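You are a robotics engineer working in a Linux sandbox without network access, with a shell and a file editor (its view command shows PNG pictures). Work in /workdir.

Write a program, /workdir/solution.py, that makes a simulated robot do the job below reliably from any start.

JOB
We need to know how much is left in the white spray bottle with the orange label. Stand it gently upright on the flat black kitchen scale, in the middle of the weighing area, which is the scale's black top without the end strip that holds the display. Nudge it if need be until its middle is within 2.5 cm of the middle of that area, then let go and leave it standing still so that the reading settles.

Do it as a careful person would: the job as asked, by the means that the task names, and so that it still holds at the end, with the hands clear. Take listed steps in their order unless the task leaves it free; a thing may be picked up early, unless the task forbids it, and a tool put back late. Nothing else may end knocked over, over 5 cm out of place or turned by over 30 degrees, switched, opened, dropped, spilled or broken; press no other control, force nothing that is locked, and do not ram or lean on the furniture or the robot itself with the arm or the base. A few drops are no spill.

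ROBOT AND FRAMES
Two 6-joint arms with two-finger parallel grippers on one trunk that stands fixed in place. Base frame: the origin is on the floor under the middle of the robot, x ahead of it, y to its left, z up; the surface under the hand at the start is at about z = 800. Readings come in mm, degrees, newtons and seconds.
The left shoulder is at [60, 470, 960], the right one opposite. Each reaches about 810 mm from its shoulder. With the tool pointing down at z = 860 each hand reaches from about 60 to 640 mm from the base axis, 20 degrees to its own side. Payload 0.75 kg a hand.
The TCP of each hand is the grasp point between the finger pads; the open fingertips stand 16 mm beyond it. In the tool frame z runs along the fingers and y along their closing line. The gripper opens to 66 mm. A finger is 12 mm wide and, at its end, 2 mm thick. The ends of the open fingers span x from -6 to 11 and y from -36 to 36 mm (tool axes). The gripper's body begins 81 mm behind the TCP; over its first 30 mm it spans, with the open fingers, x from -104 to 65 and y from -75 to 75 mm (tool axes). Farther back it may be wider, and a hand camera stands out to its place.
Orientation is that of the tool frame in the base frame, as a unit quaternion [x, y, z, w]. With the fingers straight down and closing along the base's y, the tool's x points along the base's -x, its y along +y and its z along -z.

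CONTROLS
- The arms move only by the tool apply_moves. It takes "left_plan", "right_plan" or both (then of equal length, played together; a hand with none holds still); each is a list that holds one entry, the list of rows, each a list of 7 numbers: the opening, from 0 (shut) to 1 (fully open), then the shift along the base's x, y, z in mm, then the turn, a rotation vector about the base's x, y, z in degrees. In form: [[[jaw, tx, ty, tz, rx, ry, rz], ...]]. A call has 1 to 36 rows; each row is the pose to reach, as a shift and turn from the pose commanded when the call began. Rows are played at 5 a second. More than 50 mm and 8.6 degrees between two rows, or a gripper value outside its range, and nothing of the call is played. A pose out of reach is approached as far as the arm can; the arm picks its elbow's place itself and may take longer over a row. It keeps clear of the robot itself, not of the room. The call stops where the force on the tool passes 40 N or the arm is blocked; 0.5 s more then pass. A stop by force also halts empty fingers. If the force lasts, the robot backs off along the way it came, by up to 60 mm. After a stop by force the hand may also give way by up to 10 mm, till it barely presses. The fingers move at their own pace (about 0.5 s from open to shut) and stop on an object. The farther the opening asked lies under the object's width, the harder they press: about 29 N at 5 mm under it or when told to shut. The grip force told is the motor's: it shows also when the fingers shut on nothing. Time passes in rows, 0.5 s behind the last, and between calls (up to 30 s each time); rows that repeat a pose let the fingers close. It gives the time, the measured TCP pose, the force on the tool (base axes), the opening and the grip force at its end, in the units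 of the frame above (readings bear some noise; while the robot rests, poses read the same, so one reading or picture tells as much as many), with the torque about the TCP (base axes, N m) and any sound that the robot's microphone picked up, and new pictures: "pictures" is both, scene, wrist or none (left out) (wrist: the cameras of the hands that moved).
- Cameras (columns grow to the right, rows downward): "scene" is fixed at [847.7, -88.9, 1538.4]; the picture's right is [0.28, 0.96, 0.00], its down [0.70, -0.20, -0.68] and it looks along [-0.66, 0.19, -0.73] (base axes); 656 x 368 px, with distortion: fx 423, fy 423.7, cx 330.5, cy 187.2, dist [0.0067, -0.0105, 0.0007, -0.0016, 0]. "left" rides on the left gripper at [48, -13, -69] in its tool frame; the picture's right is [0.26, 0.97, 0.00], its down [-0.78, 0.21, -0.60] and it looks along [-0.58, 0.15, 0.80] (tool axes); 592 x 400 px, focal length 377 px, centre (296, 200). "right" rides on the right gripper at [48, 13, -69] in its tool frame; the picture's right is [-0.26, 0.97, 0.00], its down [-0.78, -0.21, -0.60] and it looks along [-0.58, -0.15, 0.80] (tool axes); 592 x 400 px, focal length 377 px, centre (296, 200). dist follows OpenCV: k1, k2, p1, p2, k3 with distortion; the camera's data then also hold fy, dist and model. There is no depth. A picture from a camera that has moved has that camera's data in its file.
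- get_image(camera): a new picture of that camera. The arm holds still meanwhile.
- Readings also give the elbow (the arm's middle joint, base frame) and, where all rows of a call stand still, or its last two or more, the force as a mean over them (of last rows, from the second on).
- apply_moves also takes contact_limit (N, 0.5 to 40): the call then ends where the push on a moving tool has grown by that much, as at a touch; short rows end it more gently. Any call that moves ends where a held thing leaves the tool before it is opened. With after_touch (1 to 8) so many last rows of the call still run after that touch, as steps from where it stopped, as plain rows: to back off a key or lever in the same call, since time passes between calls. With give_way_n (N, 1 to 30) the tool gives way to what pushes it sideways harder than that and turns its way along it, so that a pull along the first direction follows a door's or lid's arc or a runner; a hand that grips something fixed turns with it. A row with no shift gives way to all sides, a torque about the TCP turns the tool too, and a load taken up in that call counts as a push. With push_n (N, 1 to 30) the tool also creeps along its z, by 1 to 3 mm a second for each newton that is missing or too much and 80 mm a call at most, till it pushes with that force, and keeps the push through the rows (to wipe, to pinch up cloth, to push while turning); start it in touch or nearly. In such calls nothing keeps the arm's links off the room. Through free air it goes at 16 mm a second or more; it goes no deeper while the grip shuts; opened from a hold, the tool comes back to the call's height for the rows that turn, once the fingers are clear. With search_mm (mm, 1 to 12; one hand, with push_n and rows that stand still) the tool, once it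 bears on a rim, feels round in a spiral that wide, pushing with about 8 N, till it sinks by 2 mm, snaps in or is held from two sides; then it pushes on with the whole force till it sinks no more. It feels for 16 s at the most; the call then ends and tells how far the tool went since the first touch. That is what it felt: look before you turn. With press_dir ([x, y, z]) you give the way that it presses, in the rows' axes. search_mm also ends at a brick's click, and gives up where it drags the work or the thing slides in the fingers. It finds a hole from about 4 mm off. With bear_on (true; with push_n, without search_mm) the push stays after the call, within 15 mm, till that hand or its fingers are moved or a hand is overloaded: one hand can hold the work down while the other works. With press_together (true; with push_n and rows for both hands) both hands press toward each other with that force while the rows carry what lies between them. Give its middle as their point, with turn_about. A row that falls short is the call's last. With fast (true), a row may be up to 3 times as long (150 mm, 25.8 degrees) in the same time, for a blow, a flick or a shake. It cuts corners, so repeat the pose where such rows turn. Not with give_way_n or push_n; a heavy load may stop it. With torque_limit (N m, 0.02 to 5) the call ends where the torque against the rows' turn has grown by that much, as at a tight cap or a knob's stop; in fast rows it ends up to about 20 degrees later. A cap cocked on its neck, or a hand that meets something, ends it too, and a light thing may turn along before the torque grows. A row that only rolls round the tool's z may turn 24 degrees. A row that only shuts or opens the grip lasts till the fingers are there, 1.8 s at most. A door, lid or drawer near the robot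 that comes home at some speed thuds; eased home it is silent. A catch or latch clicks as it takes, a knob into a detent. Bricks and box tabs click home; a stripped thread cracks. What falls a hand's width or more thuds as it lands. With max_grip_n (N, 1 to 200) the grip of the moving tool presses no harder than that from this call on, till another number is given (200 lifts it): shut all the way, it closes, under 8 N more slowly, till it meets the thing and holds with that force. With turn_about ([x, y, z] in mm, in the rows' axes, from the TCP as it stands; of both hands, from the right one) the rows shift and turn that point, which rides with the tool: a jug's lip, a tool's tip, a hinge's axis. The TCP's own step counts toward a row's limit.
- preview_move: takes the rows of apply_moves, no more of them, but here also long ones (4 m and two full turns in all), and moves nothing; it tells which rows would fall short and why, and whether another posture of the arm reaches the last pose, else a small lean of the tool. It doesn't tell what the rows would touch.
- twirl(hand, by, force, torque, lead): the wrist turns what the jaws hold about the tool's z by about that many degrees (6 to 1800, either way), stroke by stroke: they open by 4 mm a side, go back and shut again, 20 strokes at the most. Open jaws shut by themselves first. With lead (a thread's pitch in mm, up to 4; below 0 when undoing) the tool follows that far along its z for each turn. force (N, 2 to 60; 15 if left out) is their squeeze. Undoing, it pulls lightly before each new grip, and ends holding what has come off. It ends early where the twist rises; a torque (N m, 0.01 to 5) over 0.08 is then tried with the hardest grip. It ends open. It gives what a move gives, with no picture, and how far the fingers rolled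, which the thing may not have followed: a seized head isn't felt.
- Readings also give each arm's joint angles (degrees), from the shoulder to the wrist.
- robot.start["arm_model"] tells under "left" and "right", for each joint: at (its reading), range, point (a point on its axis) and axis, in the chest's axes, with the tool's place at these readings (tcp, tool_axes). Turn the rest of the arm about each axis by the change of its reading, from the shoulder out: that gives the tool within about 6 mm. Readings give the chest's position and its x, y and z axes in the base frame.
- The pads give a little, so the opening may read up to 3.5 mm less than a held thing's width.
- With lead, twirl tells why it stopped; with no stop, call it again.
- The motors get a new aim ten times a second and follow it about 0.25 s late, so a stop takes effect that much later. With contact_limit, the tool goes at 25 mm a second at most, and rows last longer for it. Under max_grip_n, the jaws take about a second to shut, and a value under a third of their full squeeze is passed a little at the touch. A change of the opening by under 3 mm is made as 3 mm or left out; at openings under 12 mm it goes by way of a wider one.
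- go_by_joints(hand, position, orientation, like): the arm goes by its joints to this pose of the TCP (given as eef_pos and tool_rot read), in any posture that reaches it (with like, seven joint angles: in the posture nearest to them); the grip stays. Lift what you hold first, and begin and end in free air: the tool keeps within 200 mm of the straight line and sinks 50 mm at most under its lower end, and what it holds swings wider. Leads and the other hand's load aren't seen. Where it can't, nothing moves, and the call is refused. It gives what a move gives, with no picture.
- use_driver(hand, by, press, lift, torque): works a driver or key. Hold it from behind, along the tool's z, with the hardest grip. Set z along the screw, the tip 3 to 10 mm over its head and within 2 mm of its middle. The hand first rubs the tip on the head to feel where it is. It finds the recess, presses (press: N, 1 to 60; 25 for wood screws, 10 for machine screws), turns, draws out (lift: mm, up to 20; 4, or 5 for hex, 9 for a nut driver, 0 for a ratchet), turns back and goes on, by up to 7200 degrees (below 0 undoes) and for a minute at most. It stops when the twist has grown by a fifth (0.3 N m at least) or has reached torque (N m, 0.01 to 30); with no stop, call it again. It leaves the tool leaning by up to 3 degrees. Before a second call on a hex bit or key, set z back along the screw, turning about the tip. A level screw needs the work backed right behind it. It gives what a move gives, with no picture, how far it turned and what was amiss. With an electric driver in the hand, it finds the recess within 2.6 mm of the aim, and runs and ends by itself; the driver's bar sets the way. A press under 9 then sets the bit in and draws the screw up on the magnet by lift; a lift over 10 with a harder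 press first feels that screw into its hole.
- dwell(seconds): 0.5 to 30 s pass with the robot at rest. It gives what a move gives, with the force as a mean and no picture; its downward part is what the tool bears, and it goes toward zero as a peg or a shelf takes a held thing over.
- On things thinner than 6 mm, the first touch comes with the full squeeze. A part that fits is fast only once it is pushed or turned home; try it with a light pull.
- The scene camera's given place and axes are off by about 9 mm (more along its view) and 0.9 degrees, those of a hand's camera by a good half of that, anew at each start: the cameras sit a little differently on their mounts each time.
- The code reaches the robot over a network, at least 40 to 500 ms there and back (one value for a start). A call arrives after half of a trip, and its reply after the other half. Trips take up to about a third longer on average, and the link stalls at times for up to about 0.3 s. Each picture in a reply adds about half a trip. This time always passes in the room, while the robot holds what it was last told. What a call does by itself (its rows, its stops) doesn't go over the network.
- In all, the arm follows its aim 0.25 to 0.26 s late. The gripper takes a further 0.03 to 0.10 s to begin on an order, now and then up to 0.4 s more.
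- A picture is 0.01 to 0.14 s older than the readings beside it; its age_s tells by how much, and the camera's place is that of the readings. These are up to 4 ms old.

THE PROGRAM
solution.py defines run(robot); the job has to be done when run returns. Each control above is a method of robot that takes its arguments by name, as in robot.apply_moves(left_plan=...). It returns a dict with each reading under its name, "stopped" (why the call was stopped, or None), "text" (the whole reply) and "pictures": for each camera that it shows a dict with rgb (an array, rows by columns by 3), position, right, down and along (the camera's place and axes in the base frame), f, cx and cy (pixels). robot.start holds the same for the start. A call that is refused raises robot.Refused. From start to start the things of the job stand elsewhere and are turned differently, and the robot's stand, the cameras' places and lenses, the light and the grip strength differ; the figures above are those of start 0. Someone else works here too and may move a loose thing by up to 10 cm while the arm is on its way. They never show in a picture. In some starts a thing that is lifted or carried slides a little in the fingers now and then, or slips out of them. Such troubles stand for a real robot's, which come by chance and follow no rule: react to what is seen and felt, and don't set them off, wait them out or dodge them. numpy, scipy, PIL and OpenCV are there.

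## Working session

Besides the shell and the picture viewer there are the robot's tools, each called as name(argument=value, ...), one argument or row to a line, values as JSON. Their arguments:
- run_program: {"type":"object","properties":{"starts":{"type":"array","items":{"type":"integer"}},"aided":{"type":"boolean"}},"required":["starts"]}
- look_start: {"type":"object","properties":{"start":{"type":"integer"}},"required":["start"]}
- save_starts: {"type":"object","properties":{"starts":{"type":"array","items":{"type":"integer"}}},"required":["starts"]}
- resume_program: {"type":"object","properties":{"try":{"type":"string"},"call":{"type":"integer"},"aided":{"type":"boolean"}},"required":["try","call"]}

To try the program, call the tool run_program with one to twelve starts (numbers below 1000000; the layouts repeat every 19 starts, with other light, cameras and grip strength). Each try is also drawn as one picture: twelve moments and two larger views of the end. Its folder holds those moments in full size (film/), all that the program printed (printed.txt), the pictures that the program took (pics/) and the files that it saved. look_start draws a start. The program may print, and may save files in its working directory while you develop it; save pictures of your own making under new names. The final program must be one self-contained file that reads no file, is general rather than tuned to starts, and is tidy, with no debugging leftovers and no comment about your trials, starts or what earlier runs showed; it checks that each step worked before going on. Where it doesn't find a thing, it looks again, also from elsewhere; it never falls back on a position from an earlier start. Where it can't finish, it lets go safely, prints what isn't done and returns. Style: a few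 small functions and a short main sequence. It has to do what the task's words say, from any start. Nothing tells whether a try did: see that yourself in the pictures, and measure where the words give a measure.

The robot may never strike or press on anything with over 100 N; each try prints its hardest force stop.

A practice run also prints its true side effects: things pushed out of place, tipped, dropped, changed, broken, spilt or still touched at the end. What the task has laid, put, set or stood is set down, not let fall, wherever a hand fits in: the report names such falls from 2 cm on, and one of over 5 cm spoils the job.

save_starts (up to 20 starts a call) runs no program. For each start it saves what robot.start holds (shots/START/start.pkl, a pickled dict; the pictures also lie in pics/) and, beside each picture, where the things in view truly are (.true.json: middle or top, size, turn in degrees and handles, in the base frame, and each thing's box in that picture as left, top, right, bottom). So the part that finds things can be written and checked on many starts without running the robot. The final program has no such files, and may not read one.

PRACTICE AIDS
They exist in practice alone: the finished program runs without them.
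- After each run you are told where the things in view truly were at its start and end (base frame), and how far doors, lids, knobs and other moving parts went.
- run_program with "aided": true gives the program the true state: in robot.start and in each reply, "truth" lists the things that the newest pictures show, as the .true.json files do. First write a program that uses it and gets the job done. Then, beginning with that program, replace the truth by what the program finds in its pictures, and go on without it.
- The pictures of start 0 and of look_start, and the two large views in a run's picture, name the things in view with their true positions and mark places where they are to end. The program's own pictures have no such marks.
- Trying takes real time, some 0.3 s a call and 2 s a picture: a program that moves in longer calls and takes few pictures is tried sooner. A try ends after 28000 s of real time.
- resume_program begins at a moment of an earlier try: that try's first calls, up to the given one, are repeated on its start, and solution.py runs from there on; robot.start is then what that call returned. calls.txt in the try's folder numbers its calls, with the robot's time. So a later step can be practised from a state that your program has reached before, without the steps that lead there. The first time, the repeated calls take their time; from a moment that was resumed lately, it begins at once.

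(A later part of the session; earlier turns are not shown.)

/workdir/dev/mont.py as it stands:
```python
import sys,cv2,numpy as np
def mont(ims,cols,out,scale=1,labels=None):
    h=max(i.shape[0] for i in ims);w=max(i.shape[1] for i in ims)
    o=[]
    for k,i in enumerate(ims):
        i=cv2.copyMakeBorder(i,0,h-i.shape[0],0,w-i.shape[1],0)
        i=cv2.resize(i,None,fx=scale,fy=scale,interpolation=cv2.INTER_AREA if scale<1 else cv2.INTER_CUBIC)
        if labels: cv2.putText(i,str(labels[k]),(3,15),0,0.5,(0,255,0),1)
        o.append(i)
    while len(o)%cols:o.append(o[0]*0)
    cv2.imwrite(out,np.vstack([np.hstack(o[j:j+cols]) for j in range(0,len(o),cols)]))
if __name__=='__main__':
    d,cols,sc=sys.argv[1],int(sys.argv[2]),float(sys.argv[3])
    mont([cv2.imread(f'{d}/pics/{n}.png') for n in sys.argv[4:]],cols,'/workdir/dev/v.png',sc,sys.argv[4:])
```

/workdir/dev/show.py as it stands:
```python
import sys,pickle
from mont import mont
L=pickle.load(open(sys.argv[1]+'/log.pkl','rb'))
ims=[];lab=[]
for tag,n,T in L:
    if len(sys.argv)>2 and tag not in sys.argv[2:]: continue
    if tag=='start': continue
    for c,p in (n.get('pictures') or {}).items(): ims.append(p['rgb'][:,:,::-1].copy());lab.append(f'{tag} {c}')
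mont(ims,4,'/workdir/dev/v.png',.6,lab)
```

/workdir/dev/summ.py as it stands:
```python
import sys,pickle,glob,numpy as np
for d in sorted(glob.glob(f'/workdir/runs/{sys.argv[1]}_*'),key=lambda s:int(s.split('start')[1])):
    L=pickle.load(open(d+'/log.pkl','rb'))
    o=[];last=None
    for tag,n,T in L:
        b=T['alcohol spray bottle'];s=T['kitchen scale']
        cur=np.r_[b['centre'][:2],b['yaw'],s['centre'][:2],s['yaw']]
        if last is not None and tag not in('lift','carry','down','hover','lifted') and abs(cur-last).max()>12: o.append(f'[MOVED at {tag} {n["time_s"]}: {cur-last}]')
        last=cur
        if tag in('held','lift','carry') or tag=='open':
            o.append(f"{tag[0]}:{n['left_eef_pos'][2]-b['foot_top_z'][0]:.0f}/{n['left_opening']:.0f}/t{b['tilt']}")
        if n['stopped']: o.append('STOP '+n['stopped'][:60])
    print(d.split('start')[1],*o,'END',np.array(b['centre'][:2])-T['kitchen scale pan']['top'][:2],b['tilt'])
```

run_program(
  starts=[1,2,3,4,5,6,7,8,9,10,13,17],
  aided=true,
)

```text
start 1: the program ran to its end; ended at 44 s after 47 calls; force stops 0; side effects: scale was pushed out of place; picture: runs/006_start1/film.png
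truly, at the start (base frame, mm): alcohol spray bottle middle [426.0, 182.0, 912.0], turned -90.0 degrees; kitchen scale pan top [480.0, -50.0, 818.0], turned -90.0 degrees; alcohol spray bottle trigger middle [426.0, 213.0, 980.0], turned to -0.0 degrees (shut 0.0, open 20.0); kitchen scale tare button middle [376.0, -105.0, 819.0], slid to -0.0 (shut 0.0, open 2.0); kitchen scale middle [462.0, -50.0, 809.0], turned -90.0 degrees; dial middle [432.0, -270.0, 848.0], turned to 0.0 degrees (shut 0.0, open 355.0); kitchen timer middle [432.0, -270.0, 817.0], turned -90.0 degrees
truly, at the end (base frame, mm): alcohol spray bottle middle [485.0, 15.0, 912.0], turned -77.0 degrees; kitchen scale pan top [485.0, -123.0, 818.0], turned -93.0 degrees; alcohol spray bottle trigger middle [479.0, 45.0, 980.0], turned to -0.0 degrees (shut 0.0, open 20.0); dial middle [432.0, -270.0, 848.0], turned to 0.0 degrees (shut 0.0, open 355.0); kitchen timer middle [432.0, -270.0, 817.0], turned -90.0 degrees; kitchen scale tare button middle [378.0, -172.0, 819.0], slid to -0.0 (shut 0.0, open 2.0); kitchen scale middle [467.0, -122.0, 809.0], turned -93.0 degrees; egg middle [640.0, 407.0, 834.0], turned -167.0 degrees; large foam sheet middle [790.0, 97.0, 807.0], turned -90.0 degrees; brown mushroom middle [816.0, 103.0, 833.0], turned -90.0 degrees
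truly, parts that move: alcohol spray bottle trigger turns from 0 (shut) to 20 (open) degrees: -0 at the start, -0 to -0 on the way, -0 at the end; kitchen scale tare button slides from 0 (shut) to 2 (open) mm: -0 at the start, -0 to -0 on the way, -0 at the end; dial turns from 0 (shut) to 355 (open) degrees: 0 at the start, 0 to 0 on the way, 0 at the end

start 2: the program ran to its end; ended at 61 s after 48 calls; force stops 0; side effects: none; picture: runs/006_start2/film.png
truly, at the start (base frame, mm): alcohol spray bottle middle [358.0, 243.0, 912.0], turned -90.0 degrees; kitchen scale pan top [492.0, -50.0, 818.0], turned -90.0 degrees; alcohol spray bottle trigger middle [358.0, 274.0, 980.0], turned to -0.0 degrees (shut 0.0, open 20.0); kitchen scale tare button middle [388.0, -105.0, 819.0], slid to -0.0 (shut 0.0, open 2.0); kitchen scale middle [474.0, -50.0, 809.0], turned -90.0 degrees; dial middle [444.0, -270.0, 848.0], turned to 0.0 degrees (shut 0.0, open 355.0); kitchen timer middle [444.0, -270.0, 817.0], turned -90.0 degrees; egg middle [653.0, 407.0, 834.0], turned -167.0 degrees
truly, at the end (base frame, mm): alcohol spray bottle middle [499.0, -41.0, 930.0], turned -72.0 degrees; kitchen scale pan top [492.0, -50.0, 818.0], turned -90.0 degrees; alcohol spray bottle trigger middle [490.0, -12.0, 998.0], turned to -0.0 degrees (shut 0.0, open 20.0); dial middle [444.0, -270.0, 848.0], turned to 0.0 degrees (shut 0.0, open 355.0); kitchen timer middle [444.0, -270.0, 817.0], turned -90.0 degrees; kitchen scale middle [474.0, -50.0, 809.0], turned -90.0 degrees; kitchen scale tare button middle [388.0, -105.0, 819.0], slid to -0.0 (shut 0.0, open 2.0); brown mushroom middle [829.0, 103.0, 833.0], turned -90.0 degrees; large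 foam sheet middle [803.0, 97.0, 807.0], turned -90.0 degrees
truly, parts that move: alcohol spray bottle trigger turns from 0 (shut) to 20 (open) degrees: -0 at the start, -0 to -0 on the way, -0 at the end; kitchen scale tare button slides from 0 (shut) to 2 (open) mm: -0 at the start, -0 to -0 on the way, -0 at the end; dial turns from 0 (shut) to 355 (open) degrees: 0 at the start, 0 to 0 on the way, 0 at the end

start 3: the program ran to its end; ended at 56 s after 49 calls; force stops 0; side effects: none; picture: runs/006_start3/film.png
truly, at the start (base frame, mm): alcohol spray bottle middle [364.0, 275.0, 912.0], turned -90.0 degrees; kitchen scale pan top [334.0, -50.0, 818.0], turned -90.0 degrees; alcohol spray bottle trigger middle [364.0, 306.0, 980.0], turned to -0.0 degrees (shut 0.0, open 20.0); kitchen scale middle [316.0, -50.0, 809.0], turned -90.0 degrees; kitchen scale tare button middle [230.0, -105.0, 819.0], slid to -0.0 (shut 0.0, open 2.0); dial middle [286.0, -270.0, 848.0], turned to 0.0 degrees (shut 0.0, open 355.0); kitchen timer middle [286.0, -270.0, 817.0], turned -90.0 degrees; egg middle [495.0, 407.0, 834.0], turned -167.0 degrees; large foam sheet middle [645.0, 97.0, 807.0], turned -90.0 degrees; brown mushroom middle [671.0, 103.0, 833.0], turned -90.0 degrees
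truly, at the end (base frame, mm): alcohol spray bottle middle [343.0, -44.0, 930.0], turned -83.0 degrees; alcohol spray bottle trigger middle [339.0, -14.0, 998.0], turned to -0.0 degrees (shut 0.0, open 20.0); dial middle [286.0, -270.0, 848.0], turned to 0.0 degrees (shut 0.0, open 355.0); kitchen timer middle [286.0, -270.0, 817.0], turned -90.0 degrees; kitchen scale middle [316.0, -50.0, 809.0], turned -90.0 degrees; kitchen scale tare button middle [230.0, -105.0, 819.0], slid to -0.0 (shut 0.0, open 2.0); large foam sheet middle [645.0, 97.0, 807.0], turned -90.0 degrees; small foam sheet middle [655.0, -404.0, 802.0], turned -90.0 degrees
truly, parts that move: alcohol spray bottle trigger turns from 0 (shut) to 20 (open) degrees: -0 at the start, -0 to -0 on the way, -0 at the end; kitchen scale tare button slides from 0 (shut) to 2 (open) mm: -0 at the start, -0 to -0 on the way, -0 at the end; dial turns from 0 (shut) to 355 (open) degrees: 0 at the start, 0 to 0 on the way, 0 at the end

start 4: the program ran to its end; ended at 67 s after 49 calls; force stops 0; side effects: none; picture: runs/006_start4/film.png
truly, at the start (base frame, mm): alcohol spray bottle middle [294.0, 16.0, 912.0], turned -90.0 degrees; kitchen scale pan top [431.0, -150.0, 818.0], turned -90.0 degrees; alcohol spray bottle trigger middle [294.0, 47.0, 980.0], turned to -0.0 degrees (shut 0.0, open 20.0); dial middle [383.0, -370.0, 848.0], turned to 0.0 degrees (shut 0.0, open 355.0); kitchen timer middle [383.0, -370.0, 817.0], turned -90.0 degrees; kitchen scale tare button middle [327.0, -205.0, 819.0], slid to -0.0 (shut 0.0, open 2.0); kitchen scale middle [413.0, -150.0, 809.0], turned -90.0 degrees; small foam sheet middle [752.0, -504.0, 802.0], turned -90.0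 degrees
truly, at the end (base frame, mm): alcohol spray bottle middle [430.0, -145.0, 930.0], turned -80.0 degrees; kitchen scale pan top [431.0, -150.0, 818.0], turned -90.0 degrees; alcohol spray bottle trigger middle [425.0, -115.0, 998.0], turned to -0.0 degrees (shut 0.0, open 20.0); dial middle [383.0, -370.0, 848.0], turned to 0.0 degrees (shut 0.0, open 355.0); kitchen timer middle [383.0, -370.0, 817.0], turned -90.0 degrees; kitchen scale middle [413.0, -150.0, 809.0], turned -90.0 degrees; kitchen scale tare button middle [327.0, -205.0, 819.0], slid to -0.0 (shut 0.0, open 2.0); brown mushroom middle [767.0, 3.0, 833.0], turned -90.0 degrees; large foam sheet middle [741.0, -3.0, 807.0], turned -90.0 degrees
truly, parts that move: alcohol spray bottle trigger turns from 0 (shut) to 20 (open) degrees: -0 at the start, -0 to -0 on the way, -0 at the end; dial turns from 0 (shut) to 355 (open) degrees: 0 at the start, 0 to 0 on the way, 0 at the end; kitchen scale tare button slides from 0 (shut) to 2 (open) mm: -0 at the start, -0 to -0 on the way, -0 at the end

start 5: the program ran to its end; ended at 50 s after 45 calls; force stops 0; side effects: none; picture: runs/006_start5/film.png
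truly, at the start (base frame, mm): alcohol spray bottle middle [407.0, 235.0, 912.0], turned -90.0 degrees; kitchen scale pan top [388.0, -134.0, 818.0], turned -90.0 degrees; alcohol spray bottle trigger middle [407.0, 266.0, 980.0], turned to -0.0 degrees (shut 0.0, open 20.0); kitchen scale middle [370.0, -134.0, 809.0], turned -90.0 degrees; kitchen scale tare button middle [284.0, -189.0, 819.0], slid to -0.0 (shut 0.0, open 2.0); dial middle [340.0, -354.0, 848.0], turned to 0.0 degrees (shut 0.0, open 355.0); kitchen timer middle [340.0, -354.0, 817.0], turned -90.0 degrees; egg middle [549.0, 323.0, 834.0], turned -167.0 degrees; small brown mushroom middle [575.0, 440.0, 821.0], turned -50.0 degrees; large foam sheet middle [699.0, 13.0, 807.0], turned -90.0 degrees
truly, at the end (base frame, mm): alcohol spray bottle middle [402.0, -126.0, 930.0], turned -83.0 degrees; kitchen scale pan top [388.0, -134.0, 818.0], turned -90.0 degrees; alcohol spray bottle trigger middle [398.0, -96.0, 998.0], turned to -0.0 degrees (shut 0.0, open 20.0); dial middle [340.0, -354.0, 848.0], turned to 0.0 degrees (shut 0.0, open 355.0); kitchen timer middle [340.0, -354.0, 817.0], turned -90.0 degrees; kitchen scale middle [370.0, -134.0, 809.0], turned -90.0 degrees; kitchen scale tare button middle [284.0, -189.0, 819.0], slid to -0.0 (shut 0.0, open 2.0); brown mushroom middle [725.0, 19.0, 833.0], turned -90.0 degrees; large foam sheet middle [699.0, 13.0, 807.0], turned -90.0 degrees; egg middle [549.0, 323.0, 834.0], turned -167.0 degrees
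truly, parts that move: alcohol spray bottle trigger turns from 0 (shut) to 20 (open) degrees: -0 at the start, -0 to -0 on the way, -0 at the end; kitchen scale tare button slides from 0 (shut) to 2 (open) mm: -0 at the start, -0 to -0 on the way, -0 at the end; dial turns from 0 (shut) to 355 (open) degrees: 0 at the start, 0 to 0 on the way, 0 at the end

start 6: the program ran to its end; ended at 57 s after 53 calls; force stops 0; side effects: none; picture: runs/006_start6/film.png
truly, at the start (base frame, mm): alcohol spray bottle middle [258.0, 73.0, 912.0], turned -90.0 degrees; kitchen scale pan top [388.0, -116.0, 818.0], turned -90.0 degrees; alcohol spray bottle trigger middle [258.0, 104.0, 980.0], turned to -0.0 degrees (shut 0.0, open 20.0); kitchen scale tare button middle [284.0, -171.0, 819.0], slid to -0.0 (shut 0.0, open 2.0); kitchen scale middle [370.0, -116.0, 809.0], turned -90.0 degrees; dial middle [340.0, -336.0, 848.0], turned to 0.0 degrees (shut 0.0, open 355.0); kitchen timer middle [340.0, -336.0, 817.0], turned -90.0 degrees; egg middle [549.0, 341.0, 834.0], turned -167.0 degrees; large foam sheet middle [699.0, 31.0, 807.0], turned -90.0 degrees
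truly, at the end (base frame, mm): alcohol spray bottle middle [390.0, -99.0, 930.0], turned -52.0 degrees; kitchen scale pan top [388.0, -116.0, 818.0], turned -90.0 degrees; alcohol spray bottle trigger middle [371.0, -75.0, 998.0], turned to -0.0 degrees (shut 0.0, open 20.0); dial middle [340.0, -336.0, 848.0], turned to 0.0 degrees (shut 0.0, open 355.0); kitchen timer middle [340.0, -336.0, 817.0], turned -90.0 degrees; kitchen scale middle [370.0, -116.0, 809.0], turned -90.0 degrees; kitchen scale tare button middle [284.0, -171.0, 819.0], slid to -0.0 (shut 0.0, open 2.0); brown mushroom middle [725.0, 37.0, 833.0], turned -90.0 degrees; large foam sheet middle [699.0, 31.0, 807.0], turned -90.0 degrees
truly, parts that move: alcohol spray bottle trigger turns from 0 (shut) to 20 (open) degrees: -0 at the start, -0 to -0 on the way, -0 at the end; kitchen scale tare button slides from 0 (shut) to 2 (open) mm: -0 at the start, -0 to -0 on the way, -0 at the end; dial turns from 0 (shut) to 355 (open) degrees: 0 at the start, 0 to 0 on the way, 0 at the end

start 7: the program ran to its end; ended at 51 s after 48 calls; force stops 0; side effects: none; picture: runs/006_start7/film.png
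truly, at the start (base frame, mm): alcohol spray bottle middle [517.0, 273.0, 912.0], turned -90.0 degrees; kitchen scale pan top [475.0, -100.0, 818.0], turned -90.0 degrees; kiwi middle [332.0, 824.0, 823.0]; kitchen scale tare button middle [371.0, -155.0, 819.0], slid to -0.0 (shut 0.0, open 2.0); lime middle [405.0, 747.0, 824.0]; kitchen scale middle [457.0, -100.0, 809.0], turned -90.0 degrees; plum middle [419.0, 829.0, 824.0]; egg cup middle [440.0, 670.0, 831.0], turned -90.0 degrees; dial middle [427.0, -320.0, 848.0], turned to 0.0 degrees (shut 0.0, open 355.0); kitchen timer middle [427.0, -320.0, 817.0], turned -90.0 degrees; cereal bowl middle [570.0, 775.0, 834.0], turned -90.0 degrees; alcohol spray bottle trigger middle [517.0, 304.0, 980.0], turned to -0.0 degrees (shut 0.0, open 20.0)
truly, at the end (base frame, mm): alcohol spray bottle middle [471.0, -93.0, 930.0], turned -74.0 degrees; kitchen scale pan top [475.0, -100.0, 818.0], turned -90.0 degrees; alcohol spray bottle trigger middle [462.0, -64.0, 998.0], turned to -0.0 degrees (shut 0.0, open 20.0); dial middle [427.0, -320.0, 848.0], turned to 0.0 degrees (shut 0.0, open 355.0); kitchen scale middle [457.0, -100.0, 809.0], turned -90.0 degrees; kitchen scale tare button middle [371.0, -155.0, 819.0], slid to -0.0 (shut 0.0, open 2.0); brown mushroom middle [812.0, 53.0, 833.0], turned -90.0 degrees; large foam sheet middle [786.0, 47.0, 807.0], turned -90.0 degrees
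truly, parts that move: kitchen scale tare button slides from 0 (shut) to 2 (open) mm: -0 at the start, -0 to -0 on the way, -0 at the end; dial turns from 0 (shut) to 355 (open) degrees: 0 at the start, 0 to 0 on the way, 0 at the end; alcohol spray bottle trigger turns from 0 (shut) to 20 (open) degrees: -0 at the start, -0 to -0 on the way, -0 at the end; egg box lid turns from 0 (shut) to 150 (open) degrees: -0 at the start, -0 to -0 on the way, -0 at the end

start 8: the program ran to its end; ended at 69 s after 50 calls; force stops 0; side effects: none; picture: runs/006_start8/film.png
truly, at the start (base frame, mm): alcohol spray bottle middle [395.0, 228.0, 912.0], turned -90.0 degrees; kitchen scale pan top [515.0, -100.0, 818.0], turned -90.0 degrees; alcohol spray bottle trigger middle [395.0, 259.0, 980.0], turned to -0.0 degrees (shut 0.0, open 20.0); kitchen scale tare button middle [411.0, -155.0, 819.0], slid to -0.0 (shut 0.0, open 2.0); kitchen scale middle [497.0, -100.0, 809.0], turned -90.0 degrees; dial middle [467.0, -320.0, 848.0], turned to 0.0 degrees (shut 0.0, open 355.0); egg middle [676.0, 357.0, 834.0], turned -167.0 degrees; kitchen timer middle [467.0, -320.0, 817.0], turned -90.0 degrees
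truly, at the end (base frame, mm): alcohol spray bottle middle [524.0, -96.0, 930.0], turned -71.0 degrees; kitchen scale pan top [515.0, -100.0, 818.0], turned -90.0 degrees; alcohol spray bottle trigger middle [514.0, -67.0, 998.0], turned to -0.0 degrees (shut 0.0, open 20.0); dial middle [467.0, -320.0, 848.0], turned to 0.0 degrees (shut 0.0, open 355.0); kitchen timer middle [467.0, -320.0, 817.0], turned -90.0 degrees; kitchen scale middle [497.0, -100.0, 809.0], turned -90.0 degrees; kitchen scale tare button middle [411.0, -155.0, 819.0], slid to -0.0 (shut 0.0, open 2.0); brown mushroom middle [852.0, 53.0, 833.0], turned -90.0 degrees; large foam sheet middle [826.0, 47.0, 807.0], turned -90.0 degrees
truly, parts that move: alcohol spray bottle trigger turns from 0 (shut) to 20 (open) degrees: -0 at the start, -0 to -0 on the way, -0 at the end; kitchen scale tare button slides from 0 (shut) to 2 (open) mm: -0 at the start, -0 to -0 on the way, -0 at the end; dial turns from 0 (shut) to 355 (open) degrees: 0 at the start, 0 to 0 on the way, 0 at the end

start 9: the program ran to its end; ended at 64 s after 52 calls; force stops 0; side effects: none; picture: runs/006_start9/film.png
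truly, at the start (base frame, mm): alcohol spray bottle middle [411.0, 121.0, 912.0], turned -90.0 degrees; kitchen scale pan top [353.0, -100.0, 818.0], turned -90.0 degrees; alcohol spray bottle trigger middle [411.0, 152.0, 980.0], turned to -0.0 degrees (shut 0.0, open 20.0); kitchen scale tare button middle [249.0, -155.0, 819.0], slid to -0.0 (shut 0.0, open 2.0); kitchen scale middle [335.0, -100.0, 809.0], turned -90.0 degrees; dial middle [305.0, -320.0, 848.0], turned to 0.0 degrees (shut 0.0, open 355.0); kitchen timer middle [305.0, -320.0, 817.0], turned -90.0 degrees; egg middle [513.0, 357.0, 834.0], turned -167.0 degrees; large foam sheet middle [663.0, 47.0, 807.0], turned -90.0 degrees; brown mushroom middle [689.0, 53.0, 833.0], turned -90.0 degrees; small brown mushroom middle [540.0, 474.0, 821.0], turned -50.0 degrees
truly, at the end (base frame, mm): alcohol spray bottle middle [359.0, -98.0, 930.0], turned -82.0 degrees; alcohol spray bottle trigger middle [355.0, -68.0, 998.0], turned to -0.0 degrees (shut 0.0, open 20.0); dial middle [305.0, -320.0, 848.0], turned to 0.0 degrees (shut 0.0, open 355.0); kitchen timer middle [305.0, -320.0, 817.0], turned -90.0 degrees; kitchen scale middle [335.0, -100.0, 809.0], turned -90.0 degrees; kitchen scale tare button middle [249.0, -155.0, 819.0], slid to -0.0 (shut 0.0, open 2.0); brown mushroom middle [689.0, 53.0, 833.0], turned -90.0 degrees; large foam sheet middle [663.0, 47.0, 807.0], turned -90.0 degrees; small foam sheet middle [674.0, -454.0, 802.0], turned -90.0 degrees
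truly, parts that move: alcohol spray bottle trigger turns from 0 (shut) to 20 (open) degrees: -0 at the start, -0 to -0 on the way, -0 at the end; kitchen scale tare button slides from 0 (shut) to 2 (open) mm: -0 at the start, -0 to -0 on the way, -0 at the end; dial turns from 0 (shut) to 355 (open) degrees: 0 at the start, 0 to 0 on the way, 0 at the end

start 10: the program ran to its end; ended at 56 s after 50 calls; force stops 0; side effects: none; picture: runs/006_start10/film.png
truly, at the start (base frame, mm): alcohol spray bottle middle [473.0, 285.0, 912.0], turned -90.0 degrees; kitchen scale pan top [438.0, -47.0, 818.0], turned -90.0 degrees; alcohol spray bottle trigger middle [473.0, 316.0, 980.0], turned to -0.0 degrees (shut 0.0, open 20.0); kitchen scale tare button middle [334.0, -102.0, 819.0], slid to -0.0 (shut 0.0, open 2.0); kitchen scale middle [420.0, -47.0, 809.0], turned -90.0 degrees; dial middle [390.0, -267.0, 848.0], turned to 0.0 degrees (shut 0.0, open 355.0); egg middle [599.0, 410.0, 834.0], turned -167.0 degrees; kitchen timer middle [390.0, -267.0, 817.0], turned -90.0 degrees; small brown mushroom middle [625.0, 527.0, 821.0], turned -50.0 degrees
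truly, at the end (base frame, mm): alcohol spray bottle middle [439.0, -41.0, 930.0], turned -73.0 degrees; alcohol spray bottle trigger middle [430.0, -12.0, 998.0], turned to -0.0 degrees (shut 0.0, open 20.0); dial middle [390.0, -267.0, 848.0], turned to 0.0 degrees (shut 0.0, open 355.0); kitchen timer middle [390.0, -267.0, 817.0], turned -90.0 degrees; kitchen scale middle [420.0, -47.0, 809.0], turned -90.0 degrees; kitchen scale tare button middle [334.0, -102.0, 819.0], slid to -0.0 (shut 0.0, open 2.0); large foam sheet middle [749.0, 100.0, 807.0], turned -90.0 degrees; brown mushroom middle [775.0, 106.0, 833.0], turned -90.0 degrees
truly, parts that move: alcohol spray bottle trigger turns from 0 (shut) to 20 (open) degrees: -0 at the start, -0 to -0 on the way, -0 at the end; kitchen scale tare button slides from 0 (shut) to 2 (open) mm: -0 at the start, -0 to -0 on the way, -0 at the end; dial turns from 0 (shut) to 355 (open) degrees: 0 at the start, 0 to 0 on the way, 0 at the end

start 13: the program ran to its end; ended at 56 s after 50 calls; force stops 0; side effects: none; picture: runs/006_start13/film.png
truly, at the start (base frame, mm): alcohol spray bottle middle [349.0, 53.0, 912.0], turned -90.0 degrees; kitchen scale pan top [388.0, -183.0, 818.0], turned -90.0 degrees; alcohol spray bottle trigger middle [349.0, 84.0, 980.0], turned to -0.0 degrees (shut 0.0, open 20.0); kitchen scale tare button middle [284.0, -238.0, 819.0], slid to -0.0 (shut 0.0, open 2.0); kitchen scale middle [370.0, -183.0, 809.0], turned -90.0 degrees; dial middle [340.0, -403.0, 848.0], turned to 0.0 degrees (shut 0.0, open 355.0); kitchen timer middle [340.0, -403.0, 817.0], turned -90.0 degrees; egg middle [549.0, 274.0, 834.0], turned -167.0 degrees
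truly, at the end (base frame, mm): alcohol spray bottle middle [391.0, -185.0, 930.0], turned -83.0 degrees; kitchen scale pan top [388.0, -183.0, 818.0], turned -90.0 degrees; alcohol spray bottle trigger middle [388.0, -154.0, 998.0], turned to -0.0 degrees (shut 0.0, open 20.0); dial middle [340.0, -403.0, 848.0], turned to 0.0 degrees (shut 0.0, open 355.0); kitchen timer middle [340.0, -403.0, 817.0], turned -90.0 degrees; kitchen scale middle [370.0, -183.0, 809.0], turned -90.0 degrees; kitchen scale tare button middle [284.0, -238.0, 819.0], slid to -0.0 (shut 0.0, open 2.0); brown mushroom middle [725.0, -30.0, 833.0], turned -90.0 degrees; large foam sheet middle [699.0, -36.0, 807.0], turned -90.0 degrees
truly, parts that move: alcohol spray bottle trigger turns from 0 (shut) to 20 (open) degrees: -0 at the start, -0 to -0 on the way, -0 at the end; kitchen scale tare button slides from 0 (shut) to 2 (open) mm: -0 at the start, -0 to -0 on the way, -0 at the end; dial turns from 0 (shut) to 355 (open) degrees: 0 at the start, 0 to 0 on the way, 0 at the end

start 17: the program ran to its end; ended at 53 s after 45 calls; force stops 0; side effects: none; picture: runs/006_start17/film.png
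truly, at the start (base frame, mm): alcohol spray bottle middle [321.0, -19.0, 912.0], turned -90.0 degrees; kitchen scale pan top [388.0, -199.0, 818.0], turned -90.0 degrees; alcohol spray bottle trigger middle [321.0, 12.0, 980.0], turned to -0.0 degrees (shut 0.0, open 20.0); dial middle [340.0, -419.0, 848.0], turned to 0.0 degrees (shut 0.0, open 355.0); kitchen scale middle [370.0, -199.0, 809.0], turned -90.0 degrees; kitchen scale tare button middle [284.0, -254.0, 819.0], slid to -0.0 (shut 0.0, open 2.0); kitchen timer middle [340.0, -419.0, 817.0], turned -90.0 degrees; egg middle [549.0, 258.0, 834.0], turned -167.0 degrees
truly, at the end (base frame, mm): alcohol spray bottle middle [387.0, -191.0, 930.0], turned -85.0 degrees; kitchen scale pan top [388.0, -199.0, 818.0], turned -90.0 degrees; alcohol spray bottle trigger middle [384.0, -160.0, 998.0], turned to -0.0 degrees (shut 0.0, open 20.0); dial middle [340.0, -419.0, 848.0], turned to 0.0 degrees (shut 0.0, open 355.0); kitchen timer middle [340.0, -419.0, 817.0], turned -90.0 degrees; kitchen scale middle [370.0, -199.0, 809.0], turned -90.0 degrees; kitchen scale tare button middle [284.0, -254.0, 819.0], slid to -0.0 (shut 0.0, open 2.0); brown mushroom middle [725.0, -46.0, 833.0], turned -90.0 degrees; large foam sheet middle [699.0, -52.0, 807.0], turned -90.0 degrees
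truly, parts that move: alcohol spray bottle trigger turns from 0 (shut) to 20 (open) degrees: -0 at the start, -0 to -0 on the way, -0 at the end; dial turns from 0 (shut) to 355 (open) degrees: 0 at the start, 0 to 0 on the way, 0 at the end; kitchen scale tare button slides from 0 (shut) to 2 (open) mm: -0 at the start, -0 to -0 on the way, -0 at the end
```

```bash
cd /workdir; python3 dev/summ.py 006; grep -h '>>' runs/006*/long.txt | cut -c1-110 | sed 's/[0-9.]\+/N/g' | sort | uniq -c
```

```text
1 h:170/29/t3 l:171/29/t2 l:217/24/t1 l:217/24/t2 c:231/20/t13 c:232/20/t12 c:232/20/t12 o:233/39/t12 o:233/66/t12 [MOVED at move 41.7: [-2. 19. -1.  0.  0.  0.]] [MOVED at move 43.9: [15.  3.  2.  0.  0.  0.]] END [ -1. 137.] 0
2 h:166/32/t3 l:167/32/t5 l:167/32/t4 c:171/32/t3 o:169/39/t0 o:167/66/t0 END [7. 9.] 0
3 h:166/31/t2 l:167/31/t4 l:168/31/t3 c:167/31/t1 o:163/39/t0 o:163/66/t0 END [9. 6.] 0
4 h:168/29/t2 l:168/29/t1 l:168/29/t1 c:172/29/t5 c:171/29/t4 o:169/40/t0 o:169/66/t0 END [-1.  5.] 0
5 h:166/32/t2 l:190/24/t1 l:194/24/t1 l:193/24/t2 c:202/24/t3 c:201/24/t3 c:201/24/t3 o:186/40/t0 o:179/66/t0 END [14.  8.] 0
6 h:168/28/t4 l:168/28/t3 l:168/28/t3 c:167/28/t5 c:166/28/t4 [MOVED at open 50.5: [ 4. -3. 13.  0.  0.  0.]] o:168/40/t5 o:166/66/t1 [MOVED at move 54.2: [-4. 13. 24.  0.  0.  0.]] END [ 2. 17.] 0
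7 h:166/32/t2 l:169/32/t6 l:168/32/t5 c:173/32/t4 c:172/32/t3 c:172/32/t4 o:170/40/t3 o:168/66/t0 END [-4.  7.] 0
8 h:166/30/t1 l:168/30/t2 l:166/30/t1 c:163/30/t4 o:163/40/t2 o:163/66/t1 END [9. 4.] 0
9 h:168/29/t2 l:169/29/t2 l:170/29/t1 l:169/29/t2 c:171/29/t6 c:170/29/t5 c:171/29/t4 o:169/40/t3 o:168/66/t1 END [6. 2.] 0
10 h:167/29/t3 l:168/29/t2 l:168/29/t1 c:167/29/t7 c:168/29/t5 c:168/29/t5 o:166/40/t2 o:165/66/t0 END [1. 6.] 0
13 h:166/32/t2 l:167/32/t3 l:166/32/t2 c:167/32/t2 c:167/32/t2 o:166/40/t0 o:164/66/t0 END [ 3. -2.] 0
17 h:169/29/t2 l:170/29/t2 l:177/29/t1 c:186/29/t3 c:186/29/t3 c:185/29/t2 o:184/40/t0 o:184/66/t0 END [-1.  8.] 0
      1      >> left hand out of reach, approached as far as the arm can: row N (row N: joint N at its end (N is at th
      2      >> right hand out of reach, approached as far as the arm can: row N (row N: the arm is stretched; short b
```

```bash
cd /workdir; for i in 1 5; do grep 'grip\|lift\|carry\|>>' runs/006_start$i/long.txt | sed 's/\.0//g; s/, / /g'| cut -c1-170; done;  tail -12 runs/006_start6/long.txt | sed 's/\.0//g; s/, / /g'| cut -c1-170; grep -B1 'left hand out' runs/006*/long.txt | cut -c1-250; python3 dev/show.py runs/006_start6
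```

```text
grip l 21 [427.7 175.8 969.7] F [-13 1.8 0.8] o 40.1 0.1 [16 18 0 111 84 66 55]  B [426 182 913] -93 1 800
grip l 22.1 [427.8 175.6 970.1] F [-4 2.4 2.6] o 28.8 32.7 [16 18 0 111 84 66 55]  B [422 182 913] -93 3 800
lift l 24.2 [429.1 176.7 986.4] F [0.5 -0.6 -16.5] o 28.8 32.7 [16 16 0 109 80 66 63]  B [421 186 929] -93 2 815
lift l 25.7 [429.6 175.2 1015.7] F [-0.7 0.1 -13.4] o 23.9 32.9 [16 13 0 107 79 66 66]  B [423 191 913] -94 1 799
lift l 26.7 [429.3 174.5 1016.3] F [17.7 -2.8 -7] o 23.8 32.9 [16 13 0 107 80 67 64]  B [425 189 913] -95 2 799
carry l 30.8 [481.4 -43.3 1028] F [-12.5 18.9 2.9] o 20.2 33 [43 31 0 77 82 25 86]  B [470 7 918] -78 13 797
carry l 32 [483.4 -49.2 1028.2] F [-12.5 17.5 13.4] o 20.2 33.1 [44 32 0 76 86 24 83]  B [473 -1 918] -78 12 796
carry l 33.1 [483.1 -50.5 1028.3] F [2.2 5 18.5] o 20.2 32.8 [44 32 0 76 88 24 82]  B [474 -3 918] -78 12 796
grip l 21.9 [406.3 228.4 966.5] F [-7.6 1.6 2.7] o 40 0.4 [9 14 0 119 81 70 50]  B [408 236 913] -90 1 800
grip l 23.2 [406.2 228.3 966.5] F [-7.3 2.5 2] o 32.2 32.9 [9 14 0 119 81 70 50]  B [411 235 913] -90 2 800
lift l 25.5 [405.7 229 989.9] F [0.7 0.1 -7] o 23.8 32.9 [9 11 0 117 78 71 58]  B [410 237 913] -91 1 800
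lift l 27 [406.5 228.6 1005.9] F [2.3 -1.6 -15.3] o 23.7 32.7 [9 9 0 116 77 72 61]  B [413 236 926] -92 1 812
lift l 28.1 [406.8 228.4 1007.4] F [4 -1.3 -13.5] o 23.7 33.6 [9 9 0 116 77 72 60]  B [414 235 927] -92 2 814
carry l 34.6 [388.7 -132.5 1018.7] F [-10.8 17.4 -0.2] o 23.7 32.8 [54 36 0 70 77 25 93]  B [396 -123 931] -84 3 817
carry l 35.6 [389.1 -133.8 1018.3] F [-6.1 12.1 5] o 23.7 33.2 [54 36 0 70 79 25 91]  B [397 -125 931] -84 3 817
carry l 36.7 [389.1 -135.4 1017.6] F [1.5 0.4 8.2] o 23.7 32.9 [54 36 0 70 82 25 88]  B [396 -126 931] -83 3 817
down l 39.2 [389 -118.7 1002.6] F [3.1 -3.7 0.8] o 27.6 33.1 [54 35 0 76 90 25 79]  B [380 -111 950] -89 5 835
down l 40.4 [389.3 -119.3 999.4] F [2 -3.7 0.5] o 27.6 33.4 [54 35 0 76 91 25 78]  B [380 -111 947] -89 5 832
down l 41.7 [388.4 -118.2 995.5] F [2.8 -2.9 1.3] o 27.6 33 [54 35 0 77 93 25 76]  B [379 -110 943] -89 5 828
down l 43 [389 -118.6 990.7] F [2.4 -3.6 1] o 27.6 33.3 [54 36 0 77 94 25 75]  B [380 -111 938] -89 5 823
down l 44.2 [389.3 -119 986.7] F [2.3 -4.7 1.6] o 27.6 32.6 [54 36 0 77 95 25 74]  B [380 -111 934] -89 5 819
down l 45.5 [389.7 -119.1 984.5] F [2.8 -4.1 3.7] o 27.6 32.3 [54 36 0 77 97 25 72]  B [380 -111 931] -89 5 817
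down l 46.7 [390.1 -119 984.7] F [2.2 -3.2 4.9] o 27.6 33.2 [54 36 0 78 98 25 71]  B [380 -111 931] -89 5 816
down l 48 [389.9 -119 984.8] F [4.3 -7.1 5.2] o 27.6 33.1 [54 36 0 78 100 25 69]  B [380 -111 931] -89 5 816
open l 50.5 [389.8 -118.9 984.5] F [2.7 -3 0.2] o 39.6 0.1 [54 36 0 78 100 25 69]  B [384 -114 932] -76 5 817
open l 51.8 [390.6 -118.5 984.2] F [-2.4 3.8 -0.2] o 65.5 0.4 [54 36 0 78 100 25 70]  B [394 -112 931] -76 1 818
move l 54.2 [377.4 -47.8 1014.9] F [10.3 -15.6 -4] o 65.5 0.1 [49 22 0 94 98 29 69]  B [390 -99 930] -52 0 818
move l 56.3 [409.6 25.2 1113.2] F [-1.6 0.3 -8.9] o 65.5 0 [39 12 0 90 73 42 96]  B [390 -99 930] -52 0 818
runs/006_start17/long.txt-move l 0.9 [289.2, 8.3, 1073.9] F [-7.4, 15.5, -7.1] o 66.0 0.1 [64, 44, 0, 18, 0, 118, 64]  B [321.0, -19.0, 912.0] -90.0 0 800.0
runs/006_start17/long.txt:     >> left hand out of reach, approached as far as the arm can: row 1 (row 1: joint 5 at its end (1 is at the shoulder); short by 5.0 mm and 0.0 degrees)
```

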